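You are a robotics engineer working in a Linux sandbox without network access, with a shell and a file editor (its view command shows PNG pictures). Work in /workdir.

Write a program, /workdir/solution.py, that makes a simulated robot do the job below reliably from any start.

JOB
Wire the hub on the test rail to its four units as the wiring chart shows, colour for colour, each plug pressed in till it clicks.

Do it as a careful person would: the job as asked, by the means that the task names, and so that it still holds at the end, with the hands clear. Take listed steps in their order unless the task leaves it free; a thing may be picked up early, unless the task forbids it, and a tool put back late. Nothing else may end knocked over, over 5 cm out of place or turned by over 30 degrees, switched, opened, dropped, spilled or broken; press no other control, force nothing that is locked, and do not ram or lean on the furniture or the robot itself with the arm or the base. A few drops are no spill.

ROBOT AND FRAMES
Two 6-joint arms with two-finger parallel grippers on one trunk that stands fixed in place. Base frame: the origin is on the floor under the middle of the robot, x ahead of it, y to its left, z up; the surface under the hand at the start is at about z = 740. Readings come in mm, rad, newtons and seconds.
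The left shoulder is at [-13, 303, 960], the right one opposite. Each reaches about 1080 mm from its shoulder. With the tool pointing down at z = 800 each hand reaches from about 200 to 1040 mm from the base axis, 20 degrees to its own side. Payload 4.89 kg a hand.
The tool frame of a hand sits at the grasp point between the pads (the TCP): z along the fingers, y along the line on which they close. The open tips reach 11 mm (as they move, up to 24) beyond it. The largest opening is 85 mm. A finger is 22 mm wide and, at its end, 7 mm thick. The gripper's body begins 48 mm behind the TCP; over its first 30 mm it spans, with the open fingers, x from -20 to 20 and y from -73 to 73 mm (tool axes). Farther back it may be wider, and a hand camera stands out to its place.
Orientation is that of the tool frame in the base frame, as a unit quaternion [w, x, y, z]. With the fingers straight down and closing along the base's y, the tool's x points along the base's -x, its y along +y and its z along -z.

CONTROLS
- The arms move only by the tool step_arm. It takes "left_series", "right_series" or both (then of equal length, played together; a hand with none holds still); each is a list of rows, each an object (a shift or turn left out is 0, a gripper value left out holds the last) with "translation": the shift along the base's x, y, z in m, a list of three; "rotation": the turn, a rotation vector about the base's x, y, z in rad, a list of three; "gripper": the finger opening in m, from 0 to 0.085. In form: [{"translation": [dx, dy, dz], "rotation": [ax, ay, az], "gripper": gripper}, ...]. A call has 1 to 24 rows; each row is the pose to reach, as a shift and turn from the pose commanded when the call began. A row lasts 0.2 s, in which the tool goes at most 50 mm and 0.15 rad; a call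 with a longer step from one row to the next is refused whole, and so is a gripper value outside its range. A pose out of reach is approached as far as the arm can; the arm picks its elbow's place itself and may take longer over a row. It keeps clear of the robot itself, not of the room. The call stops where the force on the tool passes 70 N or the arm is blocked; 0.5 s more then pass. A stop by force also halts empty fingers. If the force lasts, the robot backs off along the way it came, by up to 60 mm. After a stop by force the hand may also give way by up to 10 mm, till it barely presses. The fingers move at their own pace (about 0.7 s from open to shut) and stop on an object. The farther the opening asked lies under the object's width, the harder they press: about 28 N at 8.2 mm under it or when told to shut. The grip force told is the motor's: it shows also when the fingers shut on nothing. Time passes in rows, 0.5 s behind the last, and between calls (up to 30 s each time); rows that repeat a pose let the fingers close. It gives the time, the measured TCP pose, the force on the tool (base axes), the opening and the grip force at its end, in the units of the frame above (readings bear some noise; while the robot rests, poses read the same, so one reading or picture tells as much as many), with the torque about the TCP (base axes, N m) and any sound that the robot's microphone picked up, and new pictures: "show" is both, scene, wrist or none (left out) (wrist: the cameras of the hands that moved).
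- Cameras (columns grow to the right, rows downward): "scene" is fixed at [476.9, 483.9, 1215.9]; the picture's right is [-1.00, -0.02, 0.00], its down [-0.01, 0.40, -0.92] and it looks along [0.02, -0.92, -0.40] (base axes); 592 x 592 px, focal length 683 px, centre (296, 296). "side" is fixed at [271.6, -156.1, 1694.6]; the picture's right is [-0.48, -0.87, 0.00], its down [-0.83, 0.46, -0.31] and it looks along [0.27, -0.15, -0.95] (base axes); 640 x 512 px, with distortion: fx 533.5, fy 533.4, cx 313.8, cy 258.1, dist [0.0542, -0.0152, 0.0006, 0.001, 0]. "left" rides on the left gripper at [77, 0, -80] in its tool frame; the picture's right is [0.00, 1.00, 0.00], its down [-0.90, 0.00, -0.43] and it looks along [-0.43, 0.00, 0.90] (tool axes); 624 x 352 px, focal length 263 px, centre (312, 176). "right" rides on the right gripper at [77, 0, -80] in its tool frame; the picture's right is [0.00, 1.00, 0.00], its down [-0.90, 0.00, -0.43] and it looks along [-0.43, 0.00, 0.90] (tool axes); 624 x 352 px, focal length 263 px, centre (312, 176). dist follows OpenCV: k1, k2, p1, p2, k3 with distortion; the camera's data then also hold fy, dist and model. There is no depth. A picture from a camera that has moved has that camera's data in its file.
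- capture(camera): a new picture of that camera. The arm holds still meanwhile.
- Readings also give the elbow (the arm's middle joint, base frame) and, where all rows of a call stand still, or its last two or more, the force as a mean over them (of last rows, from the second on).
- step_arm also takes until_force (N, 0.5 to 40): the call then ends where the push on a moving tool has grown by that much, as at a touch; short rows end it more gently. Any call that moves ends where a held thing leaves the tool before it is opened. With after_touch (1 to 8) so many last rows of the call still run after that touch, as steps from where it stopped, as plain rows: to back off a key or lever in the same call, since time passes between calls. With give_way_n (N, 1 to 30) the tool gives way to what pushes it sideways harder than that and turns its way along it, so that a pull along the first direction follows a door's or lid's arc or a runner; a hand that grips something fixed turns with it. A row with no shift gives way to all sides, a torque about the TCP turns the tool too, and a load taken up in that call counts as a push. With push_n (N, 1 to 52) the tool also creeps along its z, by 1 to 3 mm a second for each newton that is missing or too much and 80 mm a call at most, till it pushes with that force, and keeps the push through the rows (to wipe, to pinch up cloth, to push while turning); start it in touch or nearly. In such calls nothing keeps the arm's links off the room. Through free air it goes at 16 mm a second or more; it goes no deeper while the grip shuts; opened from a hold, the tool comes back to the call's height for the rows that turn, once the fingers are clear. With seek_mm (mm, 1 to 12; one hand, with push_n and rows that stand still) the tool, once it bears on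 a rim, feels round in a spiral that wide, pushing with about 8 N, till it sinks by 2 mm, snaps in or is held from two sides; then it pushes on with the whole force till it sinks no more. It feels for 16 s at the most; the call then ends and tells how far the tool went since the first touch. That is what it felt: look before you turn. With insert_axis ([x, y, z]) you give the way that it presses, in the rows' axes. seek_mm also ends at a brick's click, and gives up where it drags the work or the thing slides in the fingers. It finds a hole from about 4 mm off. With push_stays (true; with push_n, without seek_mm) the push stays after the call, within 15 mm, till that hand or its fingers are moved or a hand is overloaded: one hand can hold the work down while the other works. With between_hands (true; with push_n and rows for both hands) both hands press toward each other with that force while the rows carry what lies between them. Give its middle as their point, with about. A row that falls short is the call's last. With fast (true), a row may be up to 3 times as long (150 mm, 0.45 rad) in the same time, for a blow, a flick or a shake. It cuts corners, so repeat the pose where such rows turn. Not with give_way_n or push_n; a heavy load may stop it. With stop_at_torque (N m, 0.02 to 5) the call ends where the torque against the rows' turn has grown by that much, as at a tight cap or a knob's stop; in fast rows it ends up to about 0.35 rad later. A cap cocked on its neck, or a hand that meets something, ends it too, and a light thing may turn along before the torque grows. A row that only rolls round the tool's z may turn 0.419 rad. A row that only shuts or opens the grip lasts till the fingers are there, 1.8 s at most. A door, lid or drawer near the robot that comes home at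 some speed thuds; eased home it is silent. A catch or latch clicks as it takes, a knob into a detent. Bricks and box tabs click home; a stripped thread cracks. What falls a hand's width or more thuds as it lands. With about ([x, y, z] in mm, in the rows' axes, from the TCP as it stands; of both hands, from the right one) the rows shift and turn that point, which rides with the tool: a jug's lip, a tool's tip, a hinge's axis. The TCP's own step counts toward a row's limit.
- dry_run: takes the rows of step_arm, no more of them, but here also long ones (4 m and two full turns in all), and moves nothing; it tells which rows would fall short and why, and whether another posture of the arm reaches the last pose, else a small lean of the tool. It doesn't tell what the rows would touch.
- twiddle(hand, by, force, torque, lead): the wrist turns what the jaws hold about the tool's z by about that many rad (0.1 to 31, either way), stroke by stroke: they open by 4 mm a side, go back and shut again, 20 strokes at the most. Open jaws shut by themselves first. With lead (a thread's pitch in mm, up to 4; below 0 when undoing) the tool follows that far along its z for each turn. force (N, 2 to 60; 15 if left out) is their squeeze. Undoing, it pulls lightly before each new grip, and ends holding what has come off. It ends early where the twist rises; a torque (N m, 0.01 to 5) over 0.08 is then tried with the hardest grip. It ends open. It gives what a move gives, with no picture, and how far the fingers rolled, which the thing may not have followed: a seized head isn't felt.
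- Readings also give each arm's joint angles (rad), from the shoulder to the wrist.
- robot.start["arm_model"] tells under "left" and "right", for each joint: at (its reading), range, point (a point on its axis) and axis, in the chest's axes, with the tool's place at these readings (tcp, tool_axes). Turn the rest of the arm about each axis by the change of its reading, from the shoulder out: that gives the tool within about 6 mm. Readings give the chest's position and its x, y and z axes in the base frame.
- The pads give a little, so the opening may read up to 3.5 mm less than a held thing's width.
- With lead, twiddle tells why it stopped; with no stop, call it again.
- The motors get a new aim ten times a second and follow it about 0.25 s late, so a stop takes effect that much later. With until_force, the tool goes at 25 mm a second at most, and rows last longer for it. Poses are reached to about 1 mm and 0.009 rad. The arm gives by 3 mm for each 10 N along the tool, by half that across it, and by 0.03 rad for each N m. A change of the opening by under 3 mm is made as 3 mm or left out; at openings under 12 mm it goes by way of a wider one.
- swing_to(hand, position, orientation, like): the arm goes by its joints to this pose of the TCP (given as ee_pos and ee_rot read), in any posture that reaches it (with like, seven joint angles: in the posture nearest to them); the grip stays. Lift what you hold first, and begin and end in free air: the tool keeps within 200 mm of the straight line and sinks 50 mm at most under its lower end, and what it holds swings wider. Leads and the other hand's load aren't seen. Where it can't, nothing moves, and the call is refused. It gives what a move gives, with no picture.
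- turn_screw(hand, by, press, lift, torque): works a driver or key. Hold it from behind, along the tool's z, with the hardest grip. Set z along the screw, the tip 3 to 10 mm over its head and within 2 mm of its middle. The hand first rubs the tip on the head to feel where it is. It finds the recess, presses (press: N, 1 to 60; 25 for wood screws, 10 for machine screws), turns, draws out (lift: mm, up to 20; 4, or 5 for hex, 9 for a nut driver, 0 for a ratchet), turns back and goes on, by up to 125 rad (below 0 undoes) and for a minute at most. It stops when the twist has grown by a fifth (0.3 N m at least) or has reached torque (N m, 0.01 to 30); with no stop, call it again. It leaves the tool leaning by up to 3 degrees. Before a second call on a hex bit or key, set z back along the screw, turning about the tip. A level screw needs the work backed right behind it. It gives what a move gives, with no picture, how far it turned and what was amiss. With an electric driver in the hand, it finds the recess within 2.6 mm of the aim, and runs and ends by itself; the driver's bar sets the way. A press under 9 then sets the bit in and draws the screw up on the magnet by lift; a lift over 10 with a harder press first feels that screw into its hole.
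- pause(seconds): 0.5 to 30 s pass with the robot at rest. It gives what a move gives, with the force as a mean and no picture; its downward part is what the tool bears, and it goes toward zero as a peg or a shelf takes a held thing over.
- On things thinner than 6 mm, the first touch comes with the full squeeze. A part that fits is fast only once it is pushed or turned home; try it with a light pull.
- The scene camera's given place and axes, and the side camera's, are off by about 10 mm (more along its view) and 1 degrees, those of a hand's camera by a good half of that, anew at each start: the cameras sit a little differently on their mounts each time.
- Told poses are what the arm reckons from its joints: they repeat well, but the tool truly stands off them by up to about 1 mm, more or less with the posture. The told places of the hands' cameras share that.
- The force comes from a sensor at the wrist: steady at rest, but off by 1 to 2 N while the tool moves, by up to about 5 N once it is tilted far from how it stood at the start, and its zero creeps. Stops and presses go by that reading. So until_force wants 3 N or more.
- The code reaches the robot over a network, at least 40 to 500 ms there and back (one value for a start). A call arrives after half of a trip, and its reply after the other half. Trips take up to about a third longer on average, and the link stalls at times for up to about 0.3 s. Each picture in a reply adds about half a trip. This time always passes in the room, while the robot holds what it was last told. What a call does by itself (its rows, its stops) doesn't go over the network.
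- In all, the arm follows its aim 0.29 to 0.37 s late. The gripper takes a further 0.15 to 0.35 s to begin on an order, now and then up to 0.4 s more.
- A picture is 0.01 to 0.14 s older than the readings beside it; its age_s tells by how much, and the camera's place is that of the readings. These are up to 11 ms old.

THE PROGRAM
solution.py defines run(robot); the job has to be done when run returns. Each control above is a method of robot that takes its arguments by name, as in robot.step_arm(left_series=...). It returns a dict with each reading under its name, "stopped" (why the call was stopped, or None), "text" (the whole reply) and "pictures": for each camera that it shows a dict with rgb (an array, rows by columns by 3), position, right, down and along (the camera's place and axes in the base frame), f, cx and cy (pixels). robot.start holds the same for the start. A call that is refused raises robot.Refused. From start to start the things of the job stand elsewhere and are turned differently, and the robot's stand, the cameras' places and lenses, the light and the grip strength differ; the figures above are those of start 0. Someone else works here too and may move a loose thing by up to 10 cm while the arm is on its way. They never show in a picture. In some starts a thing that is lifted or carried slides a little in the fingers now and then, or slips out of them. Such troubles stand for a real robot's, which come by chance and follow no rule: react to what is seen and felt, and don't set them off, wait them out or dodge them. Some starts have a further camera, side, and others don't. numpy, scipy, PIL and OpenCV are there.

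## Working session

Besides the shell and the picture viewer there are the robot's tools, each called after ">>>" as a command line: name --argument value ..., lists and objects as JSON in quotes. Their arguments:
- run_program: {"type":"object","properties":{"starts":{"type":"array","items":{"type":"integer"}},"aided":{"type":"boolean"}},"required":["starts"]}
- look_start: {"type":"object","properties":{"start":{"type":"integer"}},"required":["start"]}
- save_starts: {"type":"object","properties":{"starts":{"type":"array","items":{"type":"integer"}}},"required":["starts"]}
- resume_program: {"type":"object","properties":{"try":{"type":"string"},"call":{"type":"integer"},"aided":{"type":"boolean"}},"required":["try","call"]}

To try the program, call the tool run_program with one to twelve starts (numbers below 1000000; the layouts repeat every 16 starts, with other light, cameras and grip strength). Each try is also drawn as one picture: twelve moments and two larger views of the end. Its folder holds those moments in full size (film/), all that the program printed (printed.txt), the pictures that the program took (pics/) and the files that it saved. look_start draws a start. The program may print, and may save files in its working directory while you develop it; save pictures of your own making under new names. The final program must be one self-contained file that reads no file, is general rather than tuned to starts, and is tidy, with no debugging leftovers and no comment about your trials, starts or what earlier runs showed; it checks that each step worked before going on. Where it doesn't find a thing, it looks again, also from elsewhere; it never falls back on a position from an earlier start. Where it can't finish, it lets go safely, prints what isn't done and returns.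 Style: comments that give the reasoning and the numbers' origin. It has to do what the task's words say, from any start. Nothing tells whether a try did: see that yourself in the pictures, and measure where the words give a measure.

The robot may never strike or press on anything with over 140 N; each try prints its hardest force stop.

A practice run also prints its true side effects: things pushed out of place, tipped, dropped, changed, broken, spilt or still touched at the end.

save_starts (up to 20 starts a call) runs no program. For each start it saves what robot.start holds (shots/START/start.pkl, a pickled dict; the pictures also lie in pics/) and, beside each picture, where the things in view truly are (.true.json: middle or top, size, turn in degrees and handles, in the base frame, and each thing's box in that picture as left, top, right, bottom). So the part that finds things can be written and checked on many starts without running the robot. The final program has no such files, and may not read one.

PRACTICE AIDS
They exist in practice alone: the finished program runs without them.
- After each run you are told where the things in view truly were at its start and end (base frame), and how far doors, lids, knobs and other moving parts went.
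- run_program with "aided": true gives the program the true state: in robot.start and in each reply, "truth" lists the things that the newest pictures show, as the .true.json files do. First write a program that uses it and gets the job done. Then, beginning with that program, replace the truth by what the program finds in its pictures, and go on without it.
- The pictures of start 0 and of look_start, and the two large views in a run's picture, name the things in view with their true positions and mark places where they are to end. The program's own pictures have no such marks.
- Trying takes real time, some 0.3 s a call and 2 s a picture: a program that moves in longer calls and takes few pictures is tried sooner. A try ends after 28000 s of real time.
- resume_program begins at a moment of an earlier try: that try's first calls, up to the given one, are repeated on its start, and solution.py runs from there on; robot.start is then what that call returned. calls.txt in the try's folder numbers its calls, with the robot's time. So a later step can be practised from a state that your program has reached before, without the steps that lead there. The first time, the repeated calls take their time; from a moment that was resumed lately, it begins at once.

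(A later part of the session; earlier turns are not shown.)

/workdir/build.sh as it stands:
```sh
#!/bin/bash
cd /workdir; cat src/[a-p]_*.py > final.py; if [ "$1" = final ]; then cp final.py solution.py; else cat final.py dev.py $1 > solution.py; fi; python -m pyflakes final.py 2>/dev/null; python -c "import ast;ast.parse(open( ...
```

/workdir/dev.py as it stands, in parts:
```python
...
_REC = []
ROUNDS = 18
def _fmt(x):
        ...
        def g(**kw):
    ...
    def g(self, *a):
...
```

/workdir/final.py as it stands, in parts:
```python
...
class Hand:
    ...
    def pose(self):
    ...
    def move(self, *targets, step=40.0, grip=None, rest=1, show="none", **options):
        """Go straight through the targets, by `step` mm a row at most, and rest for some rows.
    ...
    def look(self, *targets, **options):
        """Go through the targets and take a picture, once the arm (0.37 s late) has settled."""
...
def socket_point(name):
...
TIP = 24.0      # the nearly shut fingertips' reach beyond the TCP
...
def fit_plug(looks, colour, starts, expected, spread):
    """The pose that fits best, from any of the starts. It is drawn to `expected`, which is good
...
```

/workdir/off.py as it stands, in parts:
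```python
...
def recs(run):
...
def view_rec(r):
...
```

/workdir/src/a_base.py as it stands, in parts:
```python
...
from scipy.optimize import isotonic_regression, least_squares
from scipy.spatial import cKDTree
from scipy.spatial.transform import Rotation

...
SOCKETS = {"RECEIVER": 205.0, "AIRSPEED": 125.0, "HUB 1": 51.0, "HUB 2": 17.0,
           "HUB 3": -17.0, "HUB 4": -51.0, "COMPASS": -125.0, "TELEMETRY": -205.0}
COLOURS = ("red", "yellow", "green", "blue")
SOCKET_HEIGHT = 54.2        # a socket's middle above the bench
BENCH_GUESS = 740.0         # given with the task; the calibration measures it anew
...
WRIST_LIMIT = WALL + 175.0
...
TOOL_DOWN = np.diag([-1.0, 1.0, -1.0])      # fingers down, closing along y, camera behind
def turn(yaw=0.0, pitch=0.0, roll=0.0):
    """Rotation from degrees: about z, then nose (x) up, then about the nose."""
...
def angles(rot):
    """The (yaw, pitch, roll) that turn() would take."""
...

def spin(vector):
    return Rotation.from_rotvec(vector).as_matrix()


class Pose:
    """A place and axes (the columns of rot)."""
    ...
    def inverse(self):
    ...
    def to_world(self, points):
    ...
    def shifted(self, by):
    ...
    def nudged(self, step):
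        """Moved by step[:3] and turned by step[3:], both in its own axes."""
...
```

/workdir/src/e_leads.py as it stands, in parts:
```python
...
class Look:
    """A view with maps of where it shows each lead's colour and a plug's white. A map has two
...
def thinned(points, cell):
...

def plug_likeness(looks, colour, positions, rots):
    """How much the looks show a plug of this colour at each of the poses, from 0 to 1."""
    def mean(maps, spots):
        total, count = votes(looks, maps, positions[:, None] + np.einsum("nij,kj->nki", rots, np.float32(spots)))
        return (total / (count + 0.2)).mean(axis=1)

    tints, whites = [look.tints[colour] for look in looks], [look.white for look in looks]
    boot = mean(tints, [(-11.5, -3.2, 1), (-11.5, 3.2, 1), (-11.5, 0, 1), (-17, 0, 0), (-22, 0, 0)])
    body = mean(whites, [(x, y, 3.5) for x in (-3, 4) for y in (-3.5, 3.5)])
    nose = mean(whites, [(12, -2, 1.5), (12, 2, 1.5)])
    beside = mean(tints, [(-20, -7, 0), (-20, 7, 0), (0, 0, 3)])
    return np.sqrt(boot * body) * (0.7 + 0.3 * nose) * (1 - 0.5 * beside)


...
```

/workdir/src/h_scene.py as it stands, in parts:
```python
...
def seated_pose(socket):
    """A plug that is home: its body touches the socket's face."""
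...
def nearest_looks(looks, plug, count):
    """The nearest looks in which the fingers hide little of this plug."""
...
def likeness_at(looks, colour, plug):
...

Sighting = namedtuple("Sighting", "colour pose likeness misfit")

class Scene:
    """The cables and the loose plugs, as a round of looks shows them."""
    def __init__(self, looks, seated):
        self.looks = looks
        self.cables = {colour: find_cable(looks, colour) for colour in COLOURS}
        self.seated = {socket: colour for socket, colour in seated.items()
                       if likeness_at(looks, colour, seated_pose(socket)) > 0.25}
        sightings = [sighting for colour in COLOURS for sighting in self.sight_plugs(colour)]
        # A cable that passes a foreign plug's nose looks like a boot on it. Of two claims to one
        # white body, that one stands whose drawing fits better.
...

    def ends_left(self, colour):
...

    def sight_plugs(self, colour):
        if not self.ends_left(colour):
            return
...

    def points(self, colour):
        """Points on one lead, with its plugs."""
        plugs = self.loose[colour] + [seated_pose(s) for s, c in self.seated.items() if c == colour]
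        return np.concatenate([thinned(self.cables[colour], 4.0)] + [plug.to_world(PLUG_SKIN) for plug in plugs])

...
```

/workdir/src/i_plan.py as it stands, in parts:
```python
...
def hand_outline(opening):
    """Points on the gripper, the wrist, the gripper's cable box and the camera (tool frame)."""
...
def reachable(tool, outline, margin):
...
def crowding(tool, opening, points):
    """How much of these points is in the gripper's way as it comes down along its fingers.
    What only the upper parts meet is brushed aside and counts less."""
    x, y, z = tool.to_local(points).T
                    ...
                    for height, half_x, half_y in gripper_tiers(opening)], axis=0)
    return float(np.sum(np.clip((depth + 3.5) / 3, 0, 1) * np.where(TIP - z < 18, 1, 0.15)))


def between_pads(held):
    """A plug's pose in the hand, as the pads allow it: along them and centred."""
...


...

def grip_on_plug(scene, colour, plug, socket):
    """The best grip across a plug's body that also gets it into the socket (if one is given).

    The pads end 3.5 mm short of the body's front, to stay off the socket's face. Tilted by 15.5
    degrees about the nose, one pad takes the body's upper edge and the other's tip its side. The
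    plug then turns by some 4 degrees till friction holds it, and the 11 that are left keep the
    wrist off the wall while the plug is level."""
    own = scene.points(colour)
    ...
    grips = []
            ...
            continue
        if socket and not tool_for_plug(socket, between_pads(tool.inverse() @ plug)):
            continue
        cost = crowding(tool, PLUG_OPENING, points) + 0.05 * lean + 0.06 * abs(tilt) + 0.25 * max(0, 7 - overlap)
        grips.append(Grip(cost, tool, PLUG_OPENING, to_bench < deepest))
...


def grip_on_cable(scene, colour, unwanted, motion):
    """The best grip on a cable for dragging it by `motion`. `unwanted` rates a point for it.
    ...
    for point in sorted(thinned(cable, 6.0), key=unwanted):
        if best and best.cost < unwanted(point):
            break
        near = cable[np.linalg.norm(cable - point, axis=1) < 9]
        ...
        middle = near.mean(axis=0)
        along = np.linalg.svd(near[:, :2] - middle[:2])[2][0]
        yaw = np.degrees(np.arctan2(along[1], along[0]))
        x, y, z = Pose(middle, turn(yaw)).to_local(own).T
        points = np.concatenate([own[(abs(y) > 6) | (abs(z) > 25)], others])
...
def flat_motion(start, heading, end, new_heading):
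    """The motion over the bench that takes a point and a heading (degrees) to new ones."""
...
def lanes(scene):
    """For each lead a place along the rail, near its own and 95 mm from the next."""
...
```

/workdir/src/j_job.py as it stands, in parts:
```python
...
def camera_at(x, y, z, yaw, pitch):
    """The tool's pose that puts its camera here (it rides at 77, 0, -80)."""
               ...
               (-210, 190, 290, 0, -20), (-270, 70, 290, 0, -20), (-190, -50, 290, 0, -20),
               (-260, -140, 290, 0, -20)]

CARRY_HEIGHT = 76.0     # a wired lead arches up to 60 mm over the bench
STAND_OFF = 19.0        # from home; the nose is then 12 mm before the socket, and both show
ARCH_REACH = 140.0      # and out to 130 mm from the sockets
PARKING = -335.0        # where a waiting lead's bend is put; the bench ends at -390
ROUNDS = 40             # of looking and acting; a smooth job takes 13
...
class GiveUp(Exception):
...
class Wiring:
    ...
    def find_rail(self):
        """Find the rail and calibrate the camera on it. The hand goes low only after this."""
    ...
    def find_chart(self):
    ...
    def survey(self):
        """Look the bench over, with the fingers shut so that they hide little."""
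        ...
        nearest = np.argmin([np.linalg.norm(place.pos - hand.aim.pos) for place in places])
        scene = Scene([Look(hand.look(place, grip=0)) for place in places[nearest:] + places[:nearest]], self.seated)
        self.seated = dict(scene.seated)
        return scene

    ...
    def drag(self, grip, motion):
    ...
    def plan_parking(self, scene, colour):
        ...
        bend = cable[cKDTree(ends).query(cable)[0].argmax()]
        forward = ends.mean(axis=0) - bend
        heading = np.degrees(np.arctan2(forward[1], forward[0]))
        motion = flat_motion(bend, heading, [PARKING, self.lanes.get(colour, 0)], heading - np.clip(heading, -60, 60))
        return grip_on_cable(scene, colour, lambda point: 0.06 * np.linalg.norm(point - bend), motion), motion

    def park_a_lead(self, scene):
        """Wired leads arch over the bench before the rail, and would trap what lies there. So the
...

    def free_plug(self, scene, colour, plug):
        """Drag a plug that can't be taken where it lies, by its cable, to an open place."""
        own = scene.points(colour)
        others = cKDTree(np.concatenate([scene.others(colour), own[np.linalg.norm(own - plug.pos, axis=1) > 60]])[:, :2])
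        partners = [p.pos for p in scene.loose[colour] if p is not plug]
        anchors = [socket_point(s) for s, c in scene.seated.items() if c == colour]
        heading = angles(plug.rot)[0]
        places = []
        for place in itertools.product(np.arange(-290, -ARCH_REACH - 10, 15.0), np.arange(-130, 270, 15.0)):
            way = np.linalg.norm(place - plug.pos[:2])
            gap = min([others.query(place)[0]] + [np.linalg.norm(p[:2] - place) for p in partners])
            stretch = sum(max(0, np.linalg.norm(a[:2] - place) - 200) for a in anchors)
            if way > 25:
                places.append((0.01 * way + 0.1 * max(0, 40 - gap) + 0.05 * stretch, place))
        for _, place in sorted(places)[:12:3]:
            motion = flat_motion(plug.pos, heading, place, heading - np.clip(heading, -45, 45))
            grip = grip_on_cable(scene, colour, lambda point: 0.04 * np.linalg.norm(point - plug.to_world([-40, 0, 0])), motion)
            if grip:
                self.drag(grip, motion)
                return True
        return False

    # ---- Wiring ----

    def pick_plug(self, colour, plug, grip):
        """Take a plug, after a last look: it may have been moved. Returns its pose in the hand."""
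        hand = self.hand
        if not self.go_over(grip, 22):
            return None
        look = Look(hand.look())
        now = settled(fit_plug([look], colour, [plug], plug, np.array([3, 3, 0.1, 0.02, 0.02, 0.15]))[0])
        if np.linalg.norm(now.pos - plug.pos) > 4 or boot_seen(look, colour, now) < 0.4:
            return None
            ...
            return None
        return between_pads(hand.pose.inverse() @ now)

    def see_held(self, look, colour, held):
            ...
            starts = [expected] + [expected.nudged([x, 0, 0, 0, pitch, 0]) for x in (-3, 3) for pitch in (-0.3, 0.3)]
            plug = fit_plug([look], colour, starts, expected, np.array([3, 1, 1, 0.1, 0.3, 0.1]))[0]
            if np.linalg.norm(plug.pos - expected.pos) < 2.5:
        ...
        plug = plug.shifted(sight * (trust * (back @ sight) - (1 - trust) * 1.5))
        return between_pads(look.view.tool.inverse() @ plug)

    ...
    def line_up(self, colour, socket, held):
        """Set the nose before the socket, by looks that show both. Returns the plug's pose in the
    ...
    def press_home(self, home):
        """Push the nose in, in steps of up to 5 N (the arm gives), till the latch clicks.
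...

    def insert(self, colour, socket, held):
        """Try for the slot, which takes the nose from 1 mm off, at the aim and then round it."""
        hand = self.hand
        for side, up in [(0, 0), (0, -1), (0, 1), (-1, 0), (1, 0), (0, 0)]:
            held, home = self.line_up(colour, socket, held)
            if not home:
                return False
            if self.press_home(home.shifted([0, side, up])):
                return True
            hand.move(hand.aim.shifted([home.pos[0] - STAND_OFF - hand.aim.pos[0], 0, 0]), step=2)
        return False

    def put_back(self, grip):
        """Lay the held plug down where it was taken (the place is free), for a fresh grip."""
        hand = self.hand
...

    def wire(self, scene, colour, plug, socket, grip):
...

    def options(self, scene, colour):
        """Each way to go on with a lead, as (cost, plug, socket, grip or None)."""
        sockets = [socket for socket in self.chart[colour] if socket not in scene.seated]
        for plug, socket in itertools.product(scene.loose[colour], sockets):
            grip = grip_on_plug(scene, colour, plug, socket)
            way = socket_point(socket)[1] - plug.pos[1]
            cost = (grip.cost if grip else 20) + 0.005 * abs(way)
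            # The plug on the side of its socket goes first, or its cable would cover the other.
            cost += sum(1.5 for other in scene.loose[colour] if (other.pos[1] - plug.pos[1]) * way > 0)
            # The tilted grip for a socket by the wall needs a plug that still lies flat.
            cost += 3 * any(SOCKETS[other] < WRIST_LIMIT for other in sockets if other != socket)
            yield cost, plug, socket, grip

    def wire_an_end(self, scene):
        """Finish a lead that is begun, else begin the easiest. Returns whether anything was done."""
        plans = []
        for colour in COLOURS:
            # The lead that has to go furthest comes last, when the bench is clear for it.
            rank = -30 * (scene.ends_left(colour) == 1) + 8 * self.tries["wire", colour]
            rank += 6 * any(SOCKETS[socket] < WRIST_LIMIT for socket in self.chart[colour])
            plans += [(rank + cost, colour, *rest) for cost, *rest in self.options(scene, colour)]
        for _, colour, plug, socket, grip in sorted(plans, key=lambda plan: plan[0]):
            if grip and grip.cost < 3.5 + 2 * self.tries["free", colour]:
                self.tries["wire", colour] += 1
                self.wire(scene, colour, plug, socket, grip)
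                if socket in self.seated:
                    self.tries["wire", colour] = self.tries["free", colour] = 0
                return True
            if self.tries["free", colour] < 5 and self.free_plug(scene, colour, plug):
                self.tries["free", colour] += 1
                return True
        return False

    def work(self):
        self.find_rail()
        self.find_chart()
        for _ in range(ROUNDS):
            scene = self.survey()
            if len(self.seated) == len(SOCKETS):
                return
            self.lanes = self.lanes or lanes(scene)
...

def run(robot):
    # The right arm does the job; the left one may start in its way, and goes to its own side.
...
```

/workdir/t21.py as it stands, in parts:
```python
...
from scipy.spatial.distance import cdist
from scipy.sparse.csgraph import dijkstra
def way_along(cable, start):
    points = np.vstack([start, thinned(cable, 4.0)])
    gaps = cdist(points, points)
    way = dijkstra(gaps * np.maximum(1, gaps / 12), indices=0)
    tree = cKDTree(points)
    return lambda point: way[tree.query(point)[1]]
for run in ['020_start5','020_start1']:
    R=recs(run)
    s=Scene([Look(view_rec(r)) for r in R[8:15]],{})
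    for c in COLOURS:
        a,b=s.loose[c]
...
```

```bash
cd /workdir && python - <<'EOF'
import re
def sub(path, old, new, count=1):
    s=open(path).read()
    assert s.count(old)>=1, (path, old[:60])
    open(path,'w').write(s.replace(old,new,count))
def between(path, start, end, new):
    s=open(path).read()
    i=s.index(start); j=s.index(end,i) if end else len(s)
    open(path,'w').write(s[:i]+new+s[j:])

sub('src/a_base.py','from scipy.spatial import cKDTree\n','from scipy.sparse.csgraph import dijkstra\nfrom scipy.spatial import cKDTree, distance_matrix\n')
sub('src/a_base.py','SOCKET_HEIGHT = 54.2 ','LEAD_LENGTH = 350.0         # from one plug\'s middle to the other\'s\nSOCKET_HEIGHT = 54.2 ')

between('src/i_plan.py','def between_pads','def grip_on_plug','''def roll_in_hand(held):
    """By how much (rad) a held plug is off square with the pads, about its nose."""
    return -np.arcsin(held.rot[1, 2])


def between_pads(held, roll):
    """A plug's pose in the hand, as the pads allow it: along them and centred."""
    nose = held.rot[:, 0] * [1, 0, 1]
    nose /= np.linalg.norm(nose)
    rot = np.transpose([nose, [0, 1, 0], np.cross(nose, [0, 1, 0])]) @ spin([roll, 0, 0])
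    # A tilted grip bears on the body's upper edge and mid side: 2 mm above the plug's middle.
    return Pose([held.pos[0], 2 * np.sin(roll), held.pos[2]], rot)


def once_gripped(tool, plug):
    """A plug's pose in the hand when the pads have shut on it. If they are tilted against it, it
    turns by a fifth of that before friction holds it."""
    held = tool.inverse() @ plug
    return between_pads(held, 0.8 * roll_in_hand(held))


def tool_for_plug(socket, held):
    """The tool's pose with the held plug home in the socket, or None if there is none.

    Near the wall the tool may have to lean more than the plug asks, by up to the slot's play of
    2.5 degrees. If the plug has tipped nose up in the pads, levelling it would bring the fingers
    against the unit; then its tip is set to the slot as it is, and the slot levels it."""
    tip, outline = Pose([15, 0, 0], np.eye(3)), hand_outline(15)
    for pitch, roll in itertools.product(range(0, 13, 2), np.arange(0, -2.6, -0.5)):
        tool = seated_pose(socket) @ tip @ Pose(np.zeros(3), turn(0, pitch, roll)) @ (held @ tip).inverse()
        if reachable(tool, outline, -0.5):
            return tool
    return None


''')
sub('src/i_plan.py','''    The pads end 3.5 mm short of the body's front, to stay off the socket's face. Tilted by 15.5
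    degrees about the nose, one pad takes the body's upper edge and the other's tip its side. The
    plug then turns by some 4 degrees till friction holds it, and the 11 that are left keep the
    wrist off the wall while the plug is level."""''','''    The pads end 3.5 mm short of the body's front, to stay off the socket's face. Tilted by 15.5
    degrees about the nose, one pad takes the body's upper edge and the other's tip its side. That
    keeps the wrist off the wall at the last socket, where it takes 11 degrees with the plug level."""''')
sub('src/i_plan.py','if socket and not tool_for_plug(socket, between_pads(tool.inverse() @ plug)):','if not tool_for_plug(socket, once_gripped(tool, plug)):')
sub('src/i_plan.py','that also gets it into the socket (if one is given).','that also gets it into the socket.')
sub('src/i_plan.py','+ 0.06 * abs(tilt) +','+ 0.3 * np.sqrt(abs(tilt)) +')
sub('src/i_plan.py','''        if best and best.cost < unwanted(point):
            break''','''        if unwanted(point) >= (best.cost if best else np.inf):
            break''')

sub('src/e_leads.py','def plug_likeness','''def way_along(cable, start):
    """A function that tells how far points are from `start`, going along the cable. Long jumps
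    count manifold, so the way bridges hidden bits but doesn't cut across to the other strand."""
    points = np.vstack([start, thinned(cable, 4.0)])
    gaps = distance_matrix(points, points)
    way, tree = dijkstra(gaps * np.maximum(1, gaps / 16) ** 2, indices=0), cKDTree(points)
    return lambda places: way[tree.query(places)[1]]


def plug_likeness''')

sub('src/h_scene.py','''Sighting = namedtuple''','''def is_home(looks, colour, socket):
    """Whether a plug sits in the socket. One that has come unlatched stands out by 4.5 mm."""
    home = seated_pose(socket)
    if likeness_at(looks, colour, home) < 0.25:
        return False
    near = nearest_looks(looks, home, 3)
    spread = np.array([5, 1, 1, 0.05, 0.1, 0.15])
    return not near or fit_plug(near, colour, [home], home, spread)[0].pos[0] > home.pos[0] - 3.5


Sighting = namedtuple''')
sub('src/h_scene.py','''        self.seated = {socket: colour for socket, colour in seated.items()
                       if likeness_at(looks, colour, seated_pose(socket)) > 0.25}''','''        self.seated = {socket: colour for socket, colour in seated.items() if is_home(looks, colour, socket)}''')
sub('src/h_scene.py','''    def sight_plugs(self, colour):''','''    def anchors(self, colour):
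        return [seated_pose(socket) for socket, wired in self.seated.items() if wired == colour]

    def missing(self):
        """The colours of which a plug is neither home nor seen."""
        return [colour for colour in COLOURS if len(self.loose[colour]) < self.ends_left(colour)]

    def far_end(self, colour):
        """A guess at a hidden plug: it lies where the cable from the other one ends."""
        cable, known = self.cables[colour], self.anchors(colour) + self.loose[colour]
        if len(known) != 1 or len(cable) < 30:
            return None
        way = way_along(cable, known[0].pos)(cable)
        way[way > 1.2 * LEAD_LENGTH] = 0
        end, before = cable[way.argmax()], cable[abs(way - way.max() + 25).argmin()]
        return Pose(end, turn(heading_of(end - before))).nudged([11, 0, 0, 0, 0, 0]) if way.max() > 200 else None

    def sight_plugs(self, colour):''')
sub('src/h_scene.py','''        plugs = self.loose[colour] + [seated_pose(s) for s, c in self.seated.items() if c == colour]
''','''        plugs = self.loose[colour] + self.anchors(colour)
''')
sub('src/a_base.py','def spin(vector)','''def heading_of(direction):
    return np.degrees(np.arctan2(direction[1], direction[0]))


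def spin(vector)''')
sub('src/i_plan.py','''        along = np.linalg.svd(near[:, :2] - middle[:2])[2][0]
        yaw = np.degrees(np.arctan2(along[1], along[0]))
''','''        yaw = heading_of(np.linalg.svd(near[:, :2] - middle[:2])[2][0])
''')
sub('src/j_job.py','''        forward = ends.mean(axis=0) - bend
        heading = np.degrees(np.arctan2(forward[1], forward[0]))
''','''        heading = heading_of(ends.mean(axis=0) - bend)
''')

sub('src/j_job.py','''               (-260, -140, 290, 0, -20)]
''','''               (-260, -140, 290, 0, -20)]
# Nearer ones for a plug that those don't show; the first three see in under the units.
SECOND_VIEWS = [(-160, -130, 220, 0, 10), (-160, 20, 220, 0, 10), (-160, 170, 220, 0, 10),
                (-130, 230, 240, 0, -20), (-130, 90, 240, 0, -20), (-130, -90, 240, 0, -20)]
''')
sub('src/j_job.py','''        scene = Scene([Look(hand.look(place, grip=0)) for place in places[nearest:] + places[:nearest]], self.seated)
''','''        looks = [Look(hand.look(place, grip=0)) for place in places[nearest:] + places[:nearest]]
        scene = Scene(looks, self.seated)
        if scene.missing() or scene.seated != self.seated:
            scene = Scene(looks + [Look(hand.look(camera_at(*place))) for place in SECOND_VIEWS], self.seated)
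''')
between('src/j_job.py','    def free_plug','    # ---- Wiring ----','''    def free_plug(self, scene, colour, plug):
        """Drag a plug that can't be taken where it lies, by its cable, to an open place."""
        along = way_along(scene.cables[colour], plug.pos)
        own = scene.points(colour)
        others = cKDTree(np.concatenate([scene.others(colour), own[along(own) > 120]])[:, :2])
        heading = angles(plug.rot)[0]
        new_heading = heading - np.clip(heading - np.clip(heading, -45, 45), -50, 50)

        def slack(point, motion):
            """What is to spare of the cable to a wired end, which 7 N would pull out. The cable
            leaves its socket straight, so only 85 % of its length are counted."""
            return min([0.85 * (LEAD_LENGTH - along(point)) - np.linalg.norm(motion.to_world(point) - anchor.pos)
                        for anchor in scene.anchors(colour)], default=np.inf)

        motions = []
        for place in itertools.product(np.arange(-290, -90, 15.0), np.arange(-130, 270, 15.0)):
            motion = flat_motion(plug.pos, heading, place, new_heading)
            way = np.linalg.norm(place - plug.pos[:2])
            # A lead springs back by some way, so each new try goes further.
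            if way > 25 + 15 * self.tries["free", colour] and slack(plug.to_world([-45, 0, 0]), motion) > 0:
                gap = others.query(place)[0]
                motions.append((0.01 * way + 0.1 * max(0, 40 - gap) + 0.02 * max(0, place[0] + 140), motion))
        for _, motion in sorted(motions, key=lambda rated: rated[0])[:20:4]:
            grip = grip_on_cable(scene, colour, motion, lambda point: (
                0.04 * abs(along(point) - 40) if along(point) < 150 and slack(point, motion) > 0 else np.inf))
            if grip:
                self.tries["free", colour] += 1
                self.drag(grip, motion)
                return True
        return False

''')
sub('src/i_plan.py','def grip_on_cable(scene, colour, unwanted, motion):','def grip_on_cable(scene, colour, motion, unwanted):')
sub('src/j_job.py','grip_on_cable(scene, colour, lambda point: 0.06 * np.linalg.norm(point - bend), motion), motion','grip_on_cable(scene, colour, motion, lambda point: 0.06 * np.linalg.norm(point - bend)), motion')
sub('src/j_job.py','return between_pads(hand.pose.inverse() @ now)','return once_gripped(hand.pose, now)')
sub('src/j_job.py','np.array([3, 1, 1, 0.1, 0.3, 0.1])','np.array([3, 1, 1, 0.03, 0.05, 0.03])')
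sub('src/j_job.py','return between_pads(look.view.tool.inverse() @ plug)','return between_pads(look.view.tool.inverse() @ plug, roll_in_hand(held))')
between('src/j_job.py','    def insert(self','    def put_back','''    def insert(self, colour, socket, held):
        """Try for the slot, which takes the nose from 1 mm and 3 degrees off: at the aim, then
        round it, and with more and less of a tilted grip's roll (no picture tells it that well)."""
        hand, roll = self.hand, roll_in_hand(held)
        for side, up, share in [(0, 0, 1), (0, -1, 1), (0, 1, 1), (0, 0, 1.2), (-1, 0, 1), (1, 0, 1), (0, 0, 0.5)]:
            held, home = self.line_up(colour, socket, between_pads(held, share * roll))
            if not home:
                return False
            if self.press_home(home.shifted([0, side, up])):
                return True
            hand.move(hand.aim.shifted([home.pos[0] - STAND_OFF - hand.aim.pos[0], 0, 0]), step=2)
        return False

''')
between('src/j_job.py','    def options(self','def run(robot)','''    def options(self, scene, colour):
        """Each way to go on with a lead, as (cost, plug, socket, grip or None)."""
        sockets = [socket for socket in self.chart[colour] if socket not in scene.seated]
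        for plug, socket in itertools.product(scene.loose[colour], sockets):
            grip = grip_on_plug(scene, colour, plug, socket)
            way = socket_point(socket)[1] - plug.pos[1]
            cost = (grip.cost if grip else 20) + 0.005 * abs(way)
            # The plug on the side of its socket goes first, or its cable would cover the other.
            cost += sum(1.5 for other in scene.loose[colour] if (other.pos[1] - plug.pos[1]) * way > 0)
            # The tilted grip for a socket by the wall needs a plug that still lies flat.
            cost += 3 * any(SOCKETS[other] < WRIST_LIMIT for other in sockets if other != socket)
            yield cost, plug, socket, grip
        if colour in scene.missing() and scene.far_end(colour):
            yield 25, scene.far_end(colour), None, None

    def wire_an_end(self, scene):
        """Finish a lead that is begun, else begin the easiest. Returns whether anything was done."""
        plans = []
        for colour in COLOURS:
            # The lead that has to go furthest comes last, when the bench is clear for it.
            rank = -30 * (scene.ends_left(colour) == 1) + 8 * self.tries["wire", colour]
            rank += 6 * any(SOCKETS[socket] < WRIST_LIMIT for socket in self.chart[colour])
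            plans += [(rank + cost, colour, *rest) for cost, *rest in self.options(scene, colour)]
        for _, colour, plug, socket, grip in sorted(plans, key=lambda plan: plan[0]):
            failed, freed = self.tries["wire", colour], self.tries["free", colour]
            # A crowded grip is tried once dragging hasn't helped; a plug that has twice not gone
            # in is laid elsewhere first.
            if not (grip and grip.cost < 3.5 + 2 * freed and failed < 2 + freed):
                if freed < 5 and self.free_plug(scene, colour, plug):
                    return True
            if grip and grip.cost < 3.5 + 2 * freed + 4 * self.tries["idle"]:
                self.tries["wire", colour] += 1
                self.wire(scene, colour, plug, socket, grip)
                if socket in self.seated:
                    self.tries["wire", colour] = self.tries["free", colour] = 0
                return True
        return False

    def work(self):
        self.find_rail()
        self.find_chart()
        for _ in range(ROUNDS):
            scene = self.survey()
            if len(self.seated) == len(SOCKETS):
                return
            self.lanes = self.lanes or lanes(scene)
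            if not (self.park_a_lead(scene) or self.wire_an_end(scene)):
                # Nothing is left to try: start afresh, and be less choosy.
                self.tries = Counter(idle=self.tries["idle"] + 1)
                if self.tries["idle"] > 3:
                    break
        raise GiveUp("no way was found to go on")


''')
EOF
sed -i 's/^ROUNDS = 18/ROUNDS = 28/' dev.py; ./build.sh; python t20.py; sed -i 's/held=between_pads(Pose(\(.*\)))$/held=between_pads(Pose(\1),0)/' t15.py; python t15.py
cat > t23.py <<'EOF'
from off import *
R=recs('020_start5')
s=Scene([Look(view_rec(r)) for r in R[72:79]],{'HUB 1':'green','COMPASS':'green','HUB 2':'red'})
W=Wiring.__new__(Wiring); W.tries=Counter(); W.drag=lambda g,m: print(g.cost,g.tool.pos,angles(g.tool.rot@TOOL_DOWN),m.to_world(s.loose['red'][0].pos),angles(m.rot))
t=time.time();print(W.free_plug(s,'red',s.loose['red'][0]),time.time()-t)
p=s.loose['red'][0]; s.loose['red']=[]; f=s.far_end('red'); print(f.pos,angles(f.rot))
EOF
python t23.py
```

```text
cols: true dpitch, fit pitch err, fit nose err xyz, blind nose err xyz, droll
[ 0.26  0.77 -1.56 -0.15  0.15 -1.41 -0.17 -0.09 -0.  ]
[1.83 0.55 0.56 0.46 0.63 0.53 0.46 0.68 0.  ]
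[12.   1.7  1.7  1.   1.9  1.4  1.   1.7  0. ]
(array([-5.7, -0. , 19.9]), array([ 0. , -0.9,  0. ]))
[-14.01404685 125.          74.04772988] [0.        0.8590785 0.       ] 0.4256051826338396 <off.Pose object at 0x7fd6f5bdd010>
(array([-5.5, -0. , 18.9]), array([0. , 9.4, 0. ]))
[-10.31079854  17.          73.69083844] [ 0.         -9.39754163  0.        ] -2.0283184430648973 <off.Pose object at 0x7fd6f5bdc170>
6.88223178192626 [-45.59065252  38.71769969  26.32922933] [-1.72425061e+01  1.50000000e+01 -1.59027734e-15] [-125.         110.           4.6330159] [ 0. -0.  0.]
True 0.09488081932067871
[-9.63976289 28.25706344  2.        ] [-16.82329765  -0.           0.        ]
```

```bash
cd /workdir && cat > ed.py <<'EOF'
def sub(path, old, new, count=1):
    s=open(path).read()
    assert s.count(old)>=1, (path, old[:60])
    open(path,'w').write(s.replace(old,new,count))
def between(path, start, end, new):
    s=open(path).read()
    i=s.index(start); j=s.index(end,i) if end else len(s)
    open(path,'w').write(s[:i]+new+s[j:])
EOF
python - <<'EOF'
from ed import *
between('src/j_job.py','        for _, motion in sorted(motions','    # ---- Wiring ----','''        plans = []
        for cost, motion in sorted(motions, key=lambda rated: rated[0])[:24:3]:
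            grip = grip_on_cable(scene, colour, motion, lambda point: (
                0.04 * abs(along(point) - 40) if along(point) < 150 and slack(point, motion) > 0 else np.inf))
            if grip:
                plans.append((cost + grip.cost, grip, motion))
        if plans:
            self.tries["free", colour] += 1
            self.drag(*min(plans, key=lambda plan: plan[0])[1:])
        return bool(plans)

''')
sub('src/i_plan.py','''    What only the upper parts meet is brushed aside and counts less."""''','''    A cable that only the upper parts meet is brushed aside and counts less, unless a socket
    holds it there."""''')
sub('src/i_plan.py','''np.where(TIP - z < 18, 1, 0.15)))''','''np.where((TIP - z < 18) | stiff, 1, 0.15)))''')
sub('src/i_plan.py','''    return float(np.sum(np.clip((depth''','''    stiff = (points[:, 0] > -55) & (points[:, 2] > 40)
    return float(np.sum(np.clip((depth''')
EOF
./build.sh; python t23.py
```

```text
3.727268202008953 [-90.09020107  51.82665369  26.58460969] [-15.31369645  30.           0.        ] [-95.         95.          4.6330159] [ 0. -0.  0.]
True 0.6291918754577637
[-9.63976289 28.25706344  2.        ] [-16.82329765  -0.           0.        ]
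```

>>> run_program --starts '[6,7,8,9,10,11,13,15]' --aided true

```text
start 6: the program ran to its end; ended at 2299 s after 915 calls; force stops 0; side effects: none; picture: runs/022_start6/film.png
truly, at the start (base frame, mm): red signal lead middle [549.0, -304.0, 744.0]; red lead plug middle [640.0, -308.0, 745.0], turned -110.0 degrees; red lead plug middle [636.0, -357.0, 745.0], turned -111.0 degrees; yellow signal lead middle [497.0, -68.0, 743.0]; yellow lead plug middle [594.0, -61.0, 745.0], turned -100.0 degrees; yellow lead plug middle [585.0, -108.0, 745.0], turned -100.0 degrees; green signal lead middle [455.0, -440.0, 743.0]; green lead plug middle [535.0, -387.0, 745.0], turned -71.0 degrees; green lead plug middle [551.0, -432.0, 745.0], turned -71.0 degrees; blue signal lead middle [532.0, -246.0, 746.0]; blue lead plug middle [623.0, -235.0, 746.0], turned -93.0 degrees; blue lead plug middle [595.0, -187.0, 749.0], turned 172.0 degrees; tail servo middle [587.0, 78.0, 762.0], turned 0.0 degrees; tail servo middle [587.0, 130.0, 762.0], turned 0.0 degrees; servo arm middle [487.0, 181.0, 759.0], turned -90.0 degrees; thumb nut middle [487.0, 235.0, 764.0], turned -90.0 degrees
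truly, at the end (base frame, mm): red signal lead middle [610.0, -154.0, 776.0]; red lead plug middle [679.0, -252.0, 794.0], turned -91.0 degrees; red lead plug middle [679.0, -65.0, 794.0], turned -89.0 degrees; yellow signal lead middle [592.0, -216.0, 777.0]; yellow lead plug middle [679.0, -145.0, 794.0], turned -89.0 degrees; yellow lead plug middle [679.0, -286.0, 794.0], turned -91.0 degrees; green signal lead middle [541.0, -358.0, 761.0]; green lead plug middle [413.0, -420.0, 747.0], turned -43.0 degrees; green lead plug middle [679.0, -394.0, 794.0], turned 89.0 degrees; blue signal lead middle [459.0, -306.0, 743.0]; blue lead plug middle [557.0, -281.0, 746.0], turned 113.0 degrees; blue lead plug middle [534.0, -273.0, 749.0], turned -77.0 degrees; servo arm middle [487.0, 289.0, 759.0], turned -90.0 degrees; thumb nut middle [487.0, 235.0, 764.0], turned -90.0 degrees; clamp bar middle [487.0, 385.0, 746.0], turned -90.0 degrees; tail servo middle [587.0, 78.0, 762.0], turned 0.0 degrees
LEANT ['the right forearm leant on something, up to 63 N']
Not done: no way was found to go on - still empty: HUB 1, HUB 4, TELEMETRY

start 7: the program ran to its end; ended at 1637 s after 643 calls; force stops 0; side effects: none; picture: runs/022_start7/film.png
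truly, at the start (base frame, mm): red signal lead middle [603.0, -312.0, 743.0]; red lead plug middle [699.0, -308.0, 745.0], turned -102.0 degrees; red lead plug middle [689.0, -355.0, 745.0], turned -102.0 degrees; yellow signal lead middle [618.0, -115.0, 743.0]; yellow lead plug middle [697.0, -59.0, 745.0], turned -69.0 degrees; yellow lead plug middle [714.0, -104.0, 745.0], turned -69.0 degrees; green signal lead middle [466.0, -394.0, 743.0]; green lead plug middle [561.0, -380.0, 745.0], turned -96.0 degrees; green lead plug middle [556.0, -428.0, 745.0], turned -96.0 degrees; blue signal lead middle [563.0, -208.0, 743.0]; blue lead plug middle [659.0, -190.0, 745.0], turned -94.0 degrees; blue lead plug middle [655.0, -238.0, 745.0], turned -94.0 degrees; tail servo middle [637.0, 78.0, 762.0], turned 0.0 degrees; tail servo middle [637.0, 130.0, 762.0], turned 0.0 degrees; servo arm middle [537.0, 181.0, 759.0], turned -90.0 degrees; thumb nut middle [537.0, 235.0, 764.0], turned -90.0 degrees
truly, at the end (base frame, mm): red signal lead middle [662.0, -158.0, 780.0]; red lead plug middle [729.0, -252.0, 794.0], turned -92.0 degrees; red lead plug middle [729.0, -66.0, 794.0], turned -86.0 degrees; yellow signal lead middle [656.0, -217.0, 778.0]; yellow lead plug middle [729.0, -286.0, 794.0], turned -95.0 degrees; yellow lead plug middle [729.0, -146.0, 794.0], turned -86.0 degrees; green signal lead middle [646.0, -307.0, 780.0]; green lead plug middle [729.0, -219.0, 794.0], turned -89.0 degrees; green lead plug middle [729.0, -395.0, 794.0], turned -91.0 degrees; blue signal lead middle [647.0, -412.0, 801.0]; blue lead plug middle [729.0, -475.0, 794.0], turned 89.0 degrees; blue lead plug middle [728.0, -321.0, 794.0], turned 92.0 degrees; servo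 arm middle [537.0, 289.0, 759.0], turned -90.0 degrees; thumb nut middle [537.0, 235.0, 764.0], turned -90.0 degrees; clamp bar middle [537.0, 385.0, 746.0], turned -90.0 degrees; peg strip middle [537.0, 235.0, 749.0], turned -90.0 degrees

start 8: the program ran to its end; ended at 1701 s after 744 calls; force stops 0; side effects: none; picture: runs/022_start8/film.png
truly, at the start (base frame, mm): red signal lead middle [494.0, -357.0, 743.0]; red lead plug middle [569.0, -295.0, 745.0], turned -65.0 degrees; red lead plug middle [590.0, -338.0, 745.0], turned -64.0 degrees; yellow signal lead middle [525.0, -40.0, 743.0]; yellow lead plug middle [622.0, -45.0, 745.0], turned -107.0 degrees; yellow lead plug middle [608.0, -91.0, 745.0], turned -107.0 degrees; green signal lead middle [442.0, -388.0, 744.0]; green lead plug middle [535.0, -407.0, 745.0], turned -117.0 degrees; green lead plug middle [517.0, -452.0, 745.0], turned -117.0 degrees; blue signal lead middle [490.0, -244.0, 743.0]; blue lead plug middle [573.0, -194.0, 745.0], turned -74.0 degrees; blue lead plug middle [587.0, -240.0, 745.0], turned -74.0 degrees; tail servo middle [587.0, 78.0, 762.0], turned 0.0 degrees; tail servo middle [587.0, 130.0, 762.0], turned 0.0 degrees; servo arm middle [487.0, 181.0, 759.0], turned -90.0 degrees; thumb nut middle [487.0, 235.0, 764.0], turned -90.0 degrees
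truly, at the end (base frame, mm): red signal lead middle [610.0, -157.0, 783.0]; red lead plug middle [679.0, -253.0, 794.0], turned -90.0 degrees; red lead plug middle [679.0, -65.0, 794.0], turned -90.0 degrees; yellow signal lead middle [606.0, -219.0, 781.0]; yellow lead plug middle [679.0, -286.0, 794.0], turned -91.0 degrees; yellow lead plug middle [679.0, -145.0, 794.0], turned -87.0 degrees; green signal lead middle [598.0, -307.0, 774.0]; green lead plug middle [679.0, -219.0, 794.0], turned -89.0 degrees; green lead plug middle [679.0, -394.0, 794.0], turned -93.0 degrees; blue signal lead middle [587.0, -304.0, 784.0]; blue lead plug middle [679.0, -320.0, 794.0], turned 88.0 degrees; blue lead plug middle [494.0, -344.0, 748.0], turned -72.0 degrees; servo arm middle [487.0, 289.0, 759.0], turned -90.0 degrees; thumb nut middle [487.0, 235.0, 764.0], turned -90.0 degrees; clamp bar middle [487.0, 385.0, 746.0], turned -90.0 degrees; peg strip middle [487.0, 235.0, 749.0], turned -90.0 degrees
Not done: no way was found to go on - still empty: TELEMETRY

start 9: the program ran to its end; ended at 1204 s after 450 calls; force stops 0; side effects: none; picture: runs/022_start9/film.png
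truly, at the start (base frame, mm): red signal lead middle [653.0, -292.0, 744.0]; red lead plug middle [749.0, -315.0, 745.0], turned -117.0 degrees; red lead plug middle [723.0, -356.0, 745.0], turned -115.0 degrees; yellow signal lead middle [532.0, -157.0, 743.0]; yellow lead plug middle [616.0, -109.0, 745.0], turned -74.0 degrees; yellow lead plug middle [629.0, -155.0, 745.0], turned -74.0 degrees; green signal lead middle [657.0, -547.0, 743.0]; green lead plug middle [724.0, -479.0, 745.0], turned -59.0 degrees; green lead plug middle [749.0, -520.0, 745.0], turned -59.0 degrees; blue signal lead middle [683.0, -264.0, 743.0]; blue lead plug middle [743.0, -188.0, 745.0], turned -53.0 degrees; blue lead plug middle [771.0, -227.0, 745.0], turned -52.0 degrees; servo arm middle [587.0, 181.0, 759.0], turned -90.0 degrees; thumb nut middle [587.0, 235.0, 764.0], turned -90.0 degrees; tail servo middle [687.0, 78.0, 762.0], turned 0.0 degrees; tail servo middle [687.0, 130.0, 762.0], turned 0.0 degrees
truly, at the end (base frame, mm): red signal lead middle [712.0, -159.0, 782.0]; red lead plug middle [779.0, -252.0, 794.0], turned -91.0 degrees; red lead plug middle [779.0, -65.0, 794.0], turned -86.0 degrees; yellow signal lead middle [691.0, -217.0, 781.0]; yellow lead plug middle [779.0, -145.0, 794.0], turned -89.0 degrees; yellow lead plug middle [779.0, -287.0, 794.0], turned -90.0 degrees; green signal lead middle [715.0, -306.0, 774.0]; green lead plug middle [779.0, -394.0, 794.0], turned -91.0 degrees; green lead plug middle [779.0, -219.0, 794.0], turned -89.0 degrees; blue signal lead middle [708.0, -400.0, 777.0]; blue lead plug middle [779.0, -474.0, 794.0], turned -92.0 degrees; blue lead plug middle [779.0, -321.0, 794.0], turned -89.0 degrees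; servo arm middle [587.0, 289.0, 759.0], turned -90.0 degrees; thumb nut middle [587.0, 235.0, 764.0], turned -90.0 degrees; clamp bar middle [587.0, 385.0, 746.0], turned -90.0 degrees; peg strip middle [587.0, 235.0, 749.0], turned -90.0 degrees

start 10: the program ran to its end; ended at 1135 s after 460 calls; force stops 0; side effects: none; picture: runs/022_start10/film.png
truly, at the start (base frame, mm): red signal lead middle [574.0, -414.0, 743.0]; red lead plug middle [666.0, -384.0, 745.0], turned -87.0 degrees; red lead plug middle [669.0, -432.0, 745.0], turned -87.0 degrees; yellow signal lead middle [544.0, -142.0, 743.0]; yellow lead plug middle [626.0, -91.0, 745.0], turned -72.0 degrees; yellow lead plug middle [640.0, -137.0, 745.0], turned -72.0 degrees; green signal lead middle [557.0, -330.0, 743.0]; green lead plug middle [644.0, -289.0, 745.0], turned -79.0 degrees; green lead plug middle [653.0, -336.0, 745.0], turned -79.0 degrees; blue signal lead middle [491.0, -272.0, 743.0]; blue lead plug middle [577.0, -226.0, 745.0], turned -76.0 degrees; blue lead plug middle [588.0, -273.0, 745.0], turned -76.0 degrees; tail servo middle [587.0, 78.0, 762.0], turned 0.0 degrees; tail servo middle [587.0, 130.0, 762.0], turned 0.0 degrees; servo arm middle [487.0, 181.0, 759.0], turned -90.0 degrees; thumb nut middle [487.0, 235.0, 764.0], turned -90.0 degrees
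truly, at the end (base frame, mm): red signal lead middle [608.0, -158.0, 786.0]; red lead plug middle [679.0, -253.0, 794.0], turned -90.0 degrees; red lead plug middle [679.0, -65.0, 794.0], turned -90.0 degrees; yellow signal lead middle [608.0, -218.0, 776.0]; yellow lead plug middle [679.0, -286.0, 794.0], turned -92.0 degrees; yellow lead plug middle [679.0, -145.0, 794.0], turned -88.0 degrees; green signal lead middle [598.0, -307.0, 774.0]; green lead plug middle [679.0, -219.0, 794.0], turned -87.0 degrees; green lead plug middle [679.0, -394.0, 794.0], turned -92.0 degrees; blue signal lead middle [607.0, -400.0, 782.0]; blue lead plug middle [679.0, -475.0, 794.0], turned -92.0 degrees; blue lead plug middle [679.0, -322.0, 794.0], turned -86.0 degrees; servo arm middle [487.0, 289.0, 759.0], turned -90.0 degrees; thumb nut middle [487.0, 235.0, 764.0], turned -90.0 degrees; clamp bar middle [487.0, 385.0, 746.0], turned -90.0 degrees; peg strip middle [487.0, 235.0, 749.0], turned -90.0 degrees

start 11: the program ran to its end; ended at 1044 s after 412 calls; force stops 0; side effects: none; picture: runs/022_start11/film.png
truly, at the start (base frame, mm): red signal lead middle [579.0, -243.0, 743.0]; red lead plug middle [670.0, -212.0, 745.0], turned -86.0 degrees; red lead plug middle [674.0, -260.0, 745.0], turned -86.0 degrees; yellow signal lead middle [428.0, -187.0, 743.0]; yellow lead plug middle [519.0, -156.0, 745.0], turned -85.0 degrees; yellow lead plug middle [523.0, -204.0, 745.0], turned -85.0 degrees; green signal lead middle [485.0, -426.0, 743.0]; green lead plug middle [579.0, -409.0, 745.0], turned -94.0 degrees; green lead plug middle [576.0, -457.0, 745.0], turned -94.0 degrees; blue signal lead middle [544.0, -326.0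, 743.0]; blue lead plug middle [635.0, -293.0, 745.0], turned -85.0 degrees; blue lead plug middle [640.0, -341.0, 745.0], turned -85.0 degrees; tail servo middle [587.0, 78.0, 762.0], turned 0.0 degrees; tail servo middle [587.0, 130.0, 762.0], turned 0.0 degrees; servo arm middle [487.0, 181.0, 759.0], turned -90.0 degrees; thumb nut middle [487.0, 235.0, 764.0], turned -90.0 degrees
truly, at the end (base frame, mm): red signal lead middle [597.0, -157.0, 778.0]; red lead plug middle [679.0, -65.0, 794.0], turned -90.0 degrees; red lead plug middle [679.0, -252.0, 794.0], turned -94.0 degrees; yellow signal lead middle [591.0, -217.0, 782.0]; yellow lead plug middle [679.0, -145.0, 794.0], turned -90.0 degrees; yellow lead plug middle [679.0, -287.0, 794.0], turned -90.0 degrees; green signal lead middle [596.0, -306.0, 780.0]; green lead plug middle [679.0, -219.0, 794.0], turned -89.0 degrees; green lead plug middle [679.0, -395.0, 794.0], turned -91.0 degrees; blue signal lead middle [592.0, -397.0, 780.0]; blue lead plug middle [679.0, -321.0, 794.0], turned -89.0 degrees; blue lead plug middle [679.0, -475.0, 794.0], turned -91.0 degrees; wiring chart middle [862.0, -242.0, 873.0], turned -95.0 degrees; servo arm middle [487.0, 289.0, 759.0], turned -90.0 degrees; thumb nut middle [487.0, 235.0, 764.0], turned -90.0 degrees; clamp bar middle [487.0, 385.0, 746.0], turned -90.0 degrees

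start 13: the program ran to its end; ended at 1624 s after 696 calls; force stops 0; side effects: none; picture: runs/022_start13/film.png
truly, at the start (base frame, mm): red signal lead middle [563.0, -316.0, 743.0]; red lead plug middle [659.0, -306.0, 745.0], turned -99.0 degrees; red lead plug middle [652.0, -354.0, 745.0], turned -99.0 degrees; yellow signal lead middle [446.0, -135.0, 743.0]; yellow lead plug middle [547.0, -94.0, 745.0], turned -79.0 degrees; yellow lead plug middle [528.0, -194.0, 745.0], turned -109.0 degrees; green signal lead middle [576.0, -435.0, 743.0]; green lead plug middle [672.0, -431.0, 745.0], turned -101.0 degrees; green lead plug middle [663.0, -478.0, 745.0], turned -101.0 degrees; blue signal lead middle [475.0, -226.0, 743.0]; blue lead plug middle [568.0, -222.0, 745.0], turned -100.0 degrees; blue lead plug middle [567.0, -262.0, 745.0], turned -101.0 degrees; tail servo middle [587.0, 78.0, 762.0], turned 0.0 degrees; tail servo middle [587.0, 130.0, 762.0], turned 0.0 degrees; servo arm middle [487.0, 181.0, 759.0], turned -90.0 degrees; thumb nut middle [487.0, 235.0, 764.0], turned -90.0 degrees
truly, at the end (base frame, mm): red signal lead middle [596.0, -167.0, 779.0]; red lead plug middle [678.0, -66.0, 794.0], turned -84.0 degrees; red lead plug middle [679.0, -252.0, 794.0], turned -93.0 degrees; yellow signal lead middle [592.0, -220.0, 777.0]; yellow lead plug middle [678.0, -145.0, 794.0], turned -88.0 degrees; yellow lead plug middle [679.0, -286.0, 794.0], turned -93.0 degrees; green signal lead middle [653.0, -307.0, 811.0]; green lead plug middle [678.0, -218.0, 793.0], turned -92.0 degrees; green lead plug middle [679.0, -394.0, 794.0], turned -94.0 degrees; blue signal lead middle [608.0, -399.0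, 780.0]; blue lead plug middle [679.0, -475.0, 794.0], turned -91.0 degrees; blue lead plug middle [679.0, -321.0, 794.0], turned -89.0 degrees; servo arm middle [487.0, 289.0, 759.0], turned -90.0 degrees; thumb nut middle [487.0, 235.0, 764.0], turned -90.0 degrees; clamp bar middle [487.0, 385.0, 746.0], turned -90.0 degrees; peg strip middle [487.0, 235.0, 749.0], turned -90.0 degrees

start 15: the program ran to its end; ended at 1076 s after 375 calls; force stops 0; side effects: none; picture: runs/022_start15/film.png
truly, at the start (base frame, mm): red signal lead middle [474.0, -338.0, 743.0]; red lead plug middle [548.0, -275.0, 745.0], turned -64.0 degrees; red lead plug middle [569.0, -318.0, 745.0], turned -64.0 degrees; yellow signal lead middle [548.0, -122.0, 743.0]; yellow lead plug middle [640.0, -91.0, 745.0], turned -85.0 degrees; yellow lead plug middle [644.0, -139.0, 745.0], turned -85.0 degrees; green signal lead middle [556.0, -347.0, 743.0]; green lead plug middle [647.0, -312.0, 745.0], turned -120.0 degrees; green lead plug middle [623.0, -353.0, 745.0], turned -120.0 degrees; blue signal lead middle [578.0, -202.0, 743.0]; blue lead plug middle [675.0, -206.0, 745.0], turned -107.0 degrees; blue lead plug middle [661.0, -252.0, 745.0], turned -107.0 degrees; tail servo middle [587.0, 78.0, 762.0], turned 0.0 degrees; tail servo middle [587.0, 130.0, 762.0], turned 0.0 degrees; servo arm middle [487.0, 181.0, 759.0], turned -90.0 degrees; thumb nut middle [487.0, 235.0, 764.0], turned -90.0 degrees
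truly, at the end (base frame, mm): red signal lead middle [607.0, -157.0, 786.0]; red lead plug middle [679.0, -252.0, 794.0], turned -93.0 degrees; red lead plug middle [679.0, -65.0, 794.0], turned -90.0 degrees; yellow signal lead middle [606.0, -218.0, 778.0]; yellow lead plug middle [679.0, -286.0, 794.0], turned -94.0 degrees; yellow lead plug middle [678.0, -146.0, 794.0], turned -86.0 degrees; green signal lead middle [607.0, -321.0, 771.0]; green lead plug middle [679.0, -219.0, 794.0], turned -90.0 degrees; green lead plug middle [679.0, -395.0, 794.0], turned -91.0 degrees; blue signal lead middle [607.0, -398.0, 782.0]; blue lead plug middle [679.0, -475.0, 794.0], turned -90.0 degrees; blue lead plug middle [679.0, -321.0, 794.0], turned -89.0 degrees; servo arm middle [487.0, 289.0, 759.0], turned -90.0 degrees; thumb nut middle [487.0, 235.0, 764.0], turned -90.0 degrees; clamp bar middle [487.0, 385.0, 746.0], turned -90.0 degrees; peg strip middle [487.0, 235.0, 749.0], turned -90.0 degrees
```

```bash
cd /workdir; cp final.py keep/final_022.py; python sm.py 022; grep -n -B6 -A3 '!!' runs/022_start6/log.txt | cut -c1-250
```

```text
022_start10 d d d d y>AIR! y>H3! g>COM! d g>H1! r>H2! r>REC! b>H4! b>TELxxxxxx[line] free:b b>TELx! 686.
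022_start11 d d d r>H2! r>RECx! g>H1! g>COM! free:y free:y y>H3(5.5)! d free:y y>AIR! b>TEL! b>H4! 622.
022_start13 d d d g>H1! g>COM! y>AIR! y>H3! r>H2! free:r POP LOST d d y>AIR! free:r POP LOST r>REC! free:y POP LOST free:r r>H2x! free:y POP LOST y>AIR! free:r POP LOST y>H3! r>H2(4.9)xx! b>H4! b>TEL! 1055
022_start15 d d d d g>COM! g>H1(3.4)! y>AIR! y>H3! r>H2! free:r r>REC! b>H4! b>TELx! 589.
022_start6 d d d d r>H2! d r>REC! g>H1! g>COM! free:y y>H3! y>AIRx! free:b free:b b>H4! free:b POP LOST g>COMx! free:b free:b POP LOST free:g POP free:g POP LOST free:b d d b>H4(7.3)[pick] g>COMxxxxxxx LEANT g>COM! free:g 1437
022_start7 d d d r>H2! r>REC! y>AIR! y>H3! g>H1! g>COM! b>H4! b>TELxxxxxx[line] b>TELxxxxxx[line] free:b POP LOST d d b>H4! free:b free:b b>TEL(3.5)! 979.
022_start8 d d d g>COM! g>H1! r>H2x! r>REC! y>AIR! y>H3! b>H4x! b>TELxxxxxx[line] b>TEL[pick] free:b POP LOST d d b>H4! free:b free:b free:b POP LOST free:b b>H4xxx! free:b free:b free:b free:b free:b free:b 1057
022_start9 d d d g>COM! g>H1x! r>H2! r>REC! y>AIRxx! free:y free:y y>H3! b>H4[pick] b>H4[pick] free:b b>H4! free:b b>TEL! 670.
176-  =press 811 miss -2.8:8 -2.7:11 -2.6:17 yz [-61.7, -1.1] [-0.4, 1.6] w 14.80
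177-  =line_up 813 [<-6.9,0.0,23.5|0,-11,-0> <-19.4,-124.7,76.1|0,11,-0>]
178-  =press 830 miss -2.8:3 -2.7:7 -2.7:10 -2.6:17 yz [-61.2, -0.9] [-0.1, 1.5] w 14.80
179-  =line_up 832 [<-6.8,0.0,23.5|-0,-12,-0> <-19.4,-124.8,76.1|0,12,-0>]
180-  =press 849 miss -2.8:3 -2.7:7 -2.7:10 -2.6:18 yz [-61.5, -0.9] [-0.2, 3.3] w 14.80
181- >put_back 850 G(0.7 <-352.1,-225.9,26.9|-106,19,-1>)
182:  !! 852 [the right forearm leant on something, up to 63 N]
183-    call 852 t 2133.00 <-306.4,-238.5,96.8|-154,20,2> w 15.20 F [0.7, -0.9, -1.6]  8 : the arm was blocked (forearm on somethi 
184-SURVEY call 868 looks 339 t 2172.80 cpu 11 seated 4  0.58 0.67 0.66 0.79
185-   [g [<-112.1,-207.9,7.1|-120,8,6> <-314.2,-228.4,6.5|-132,6,-1>]] [b [<-141.6,-35.5,5.0|32,-0,0> <-150.3,-15.7,8.9|4,2,77>]]
```

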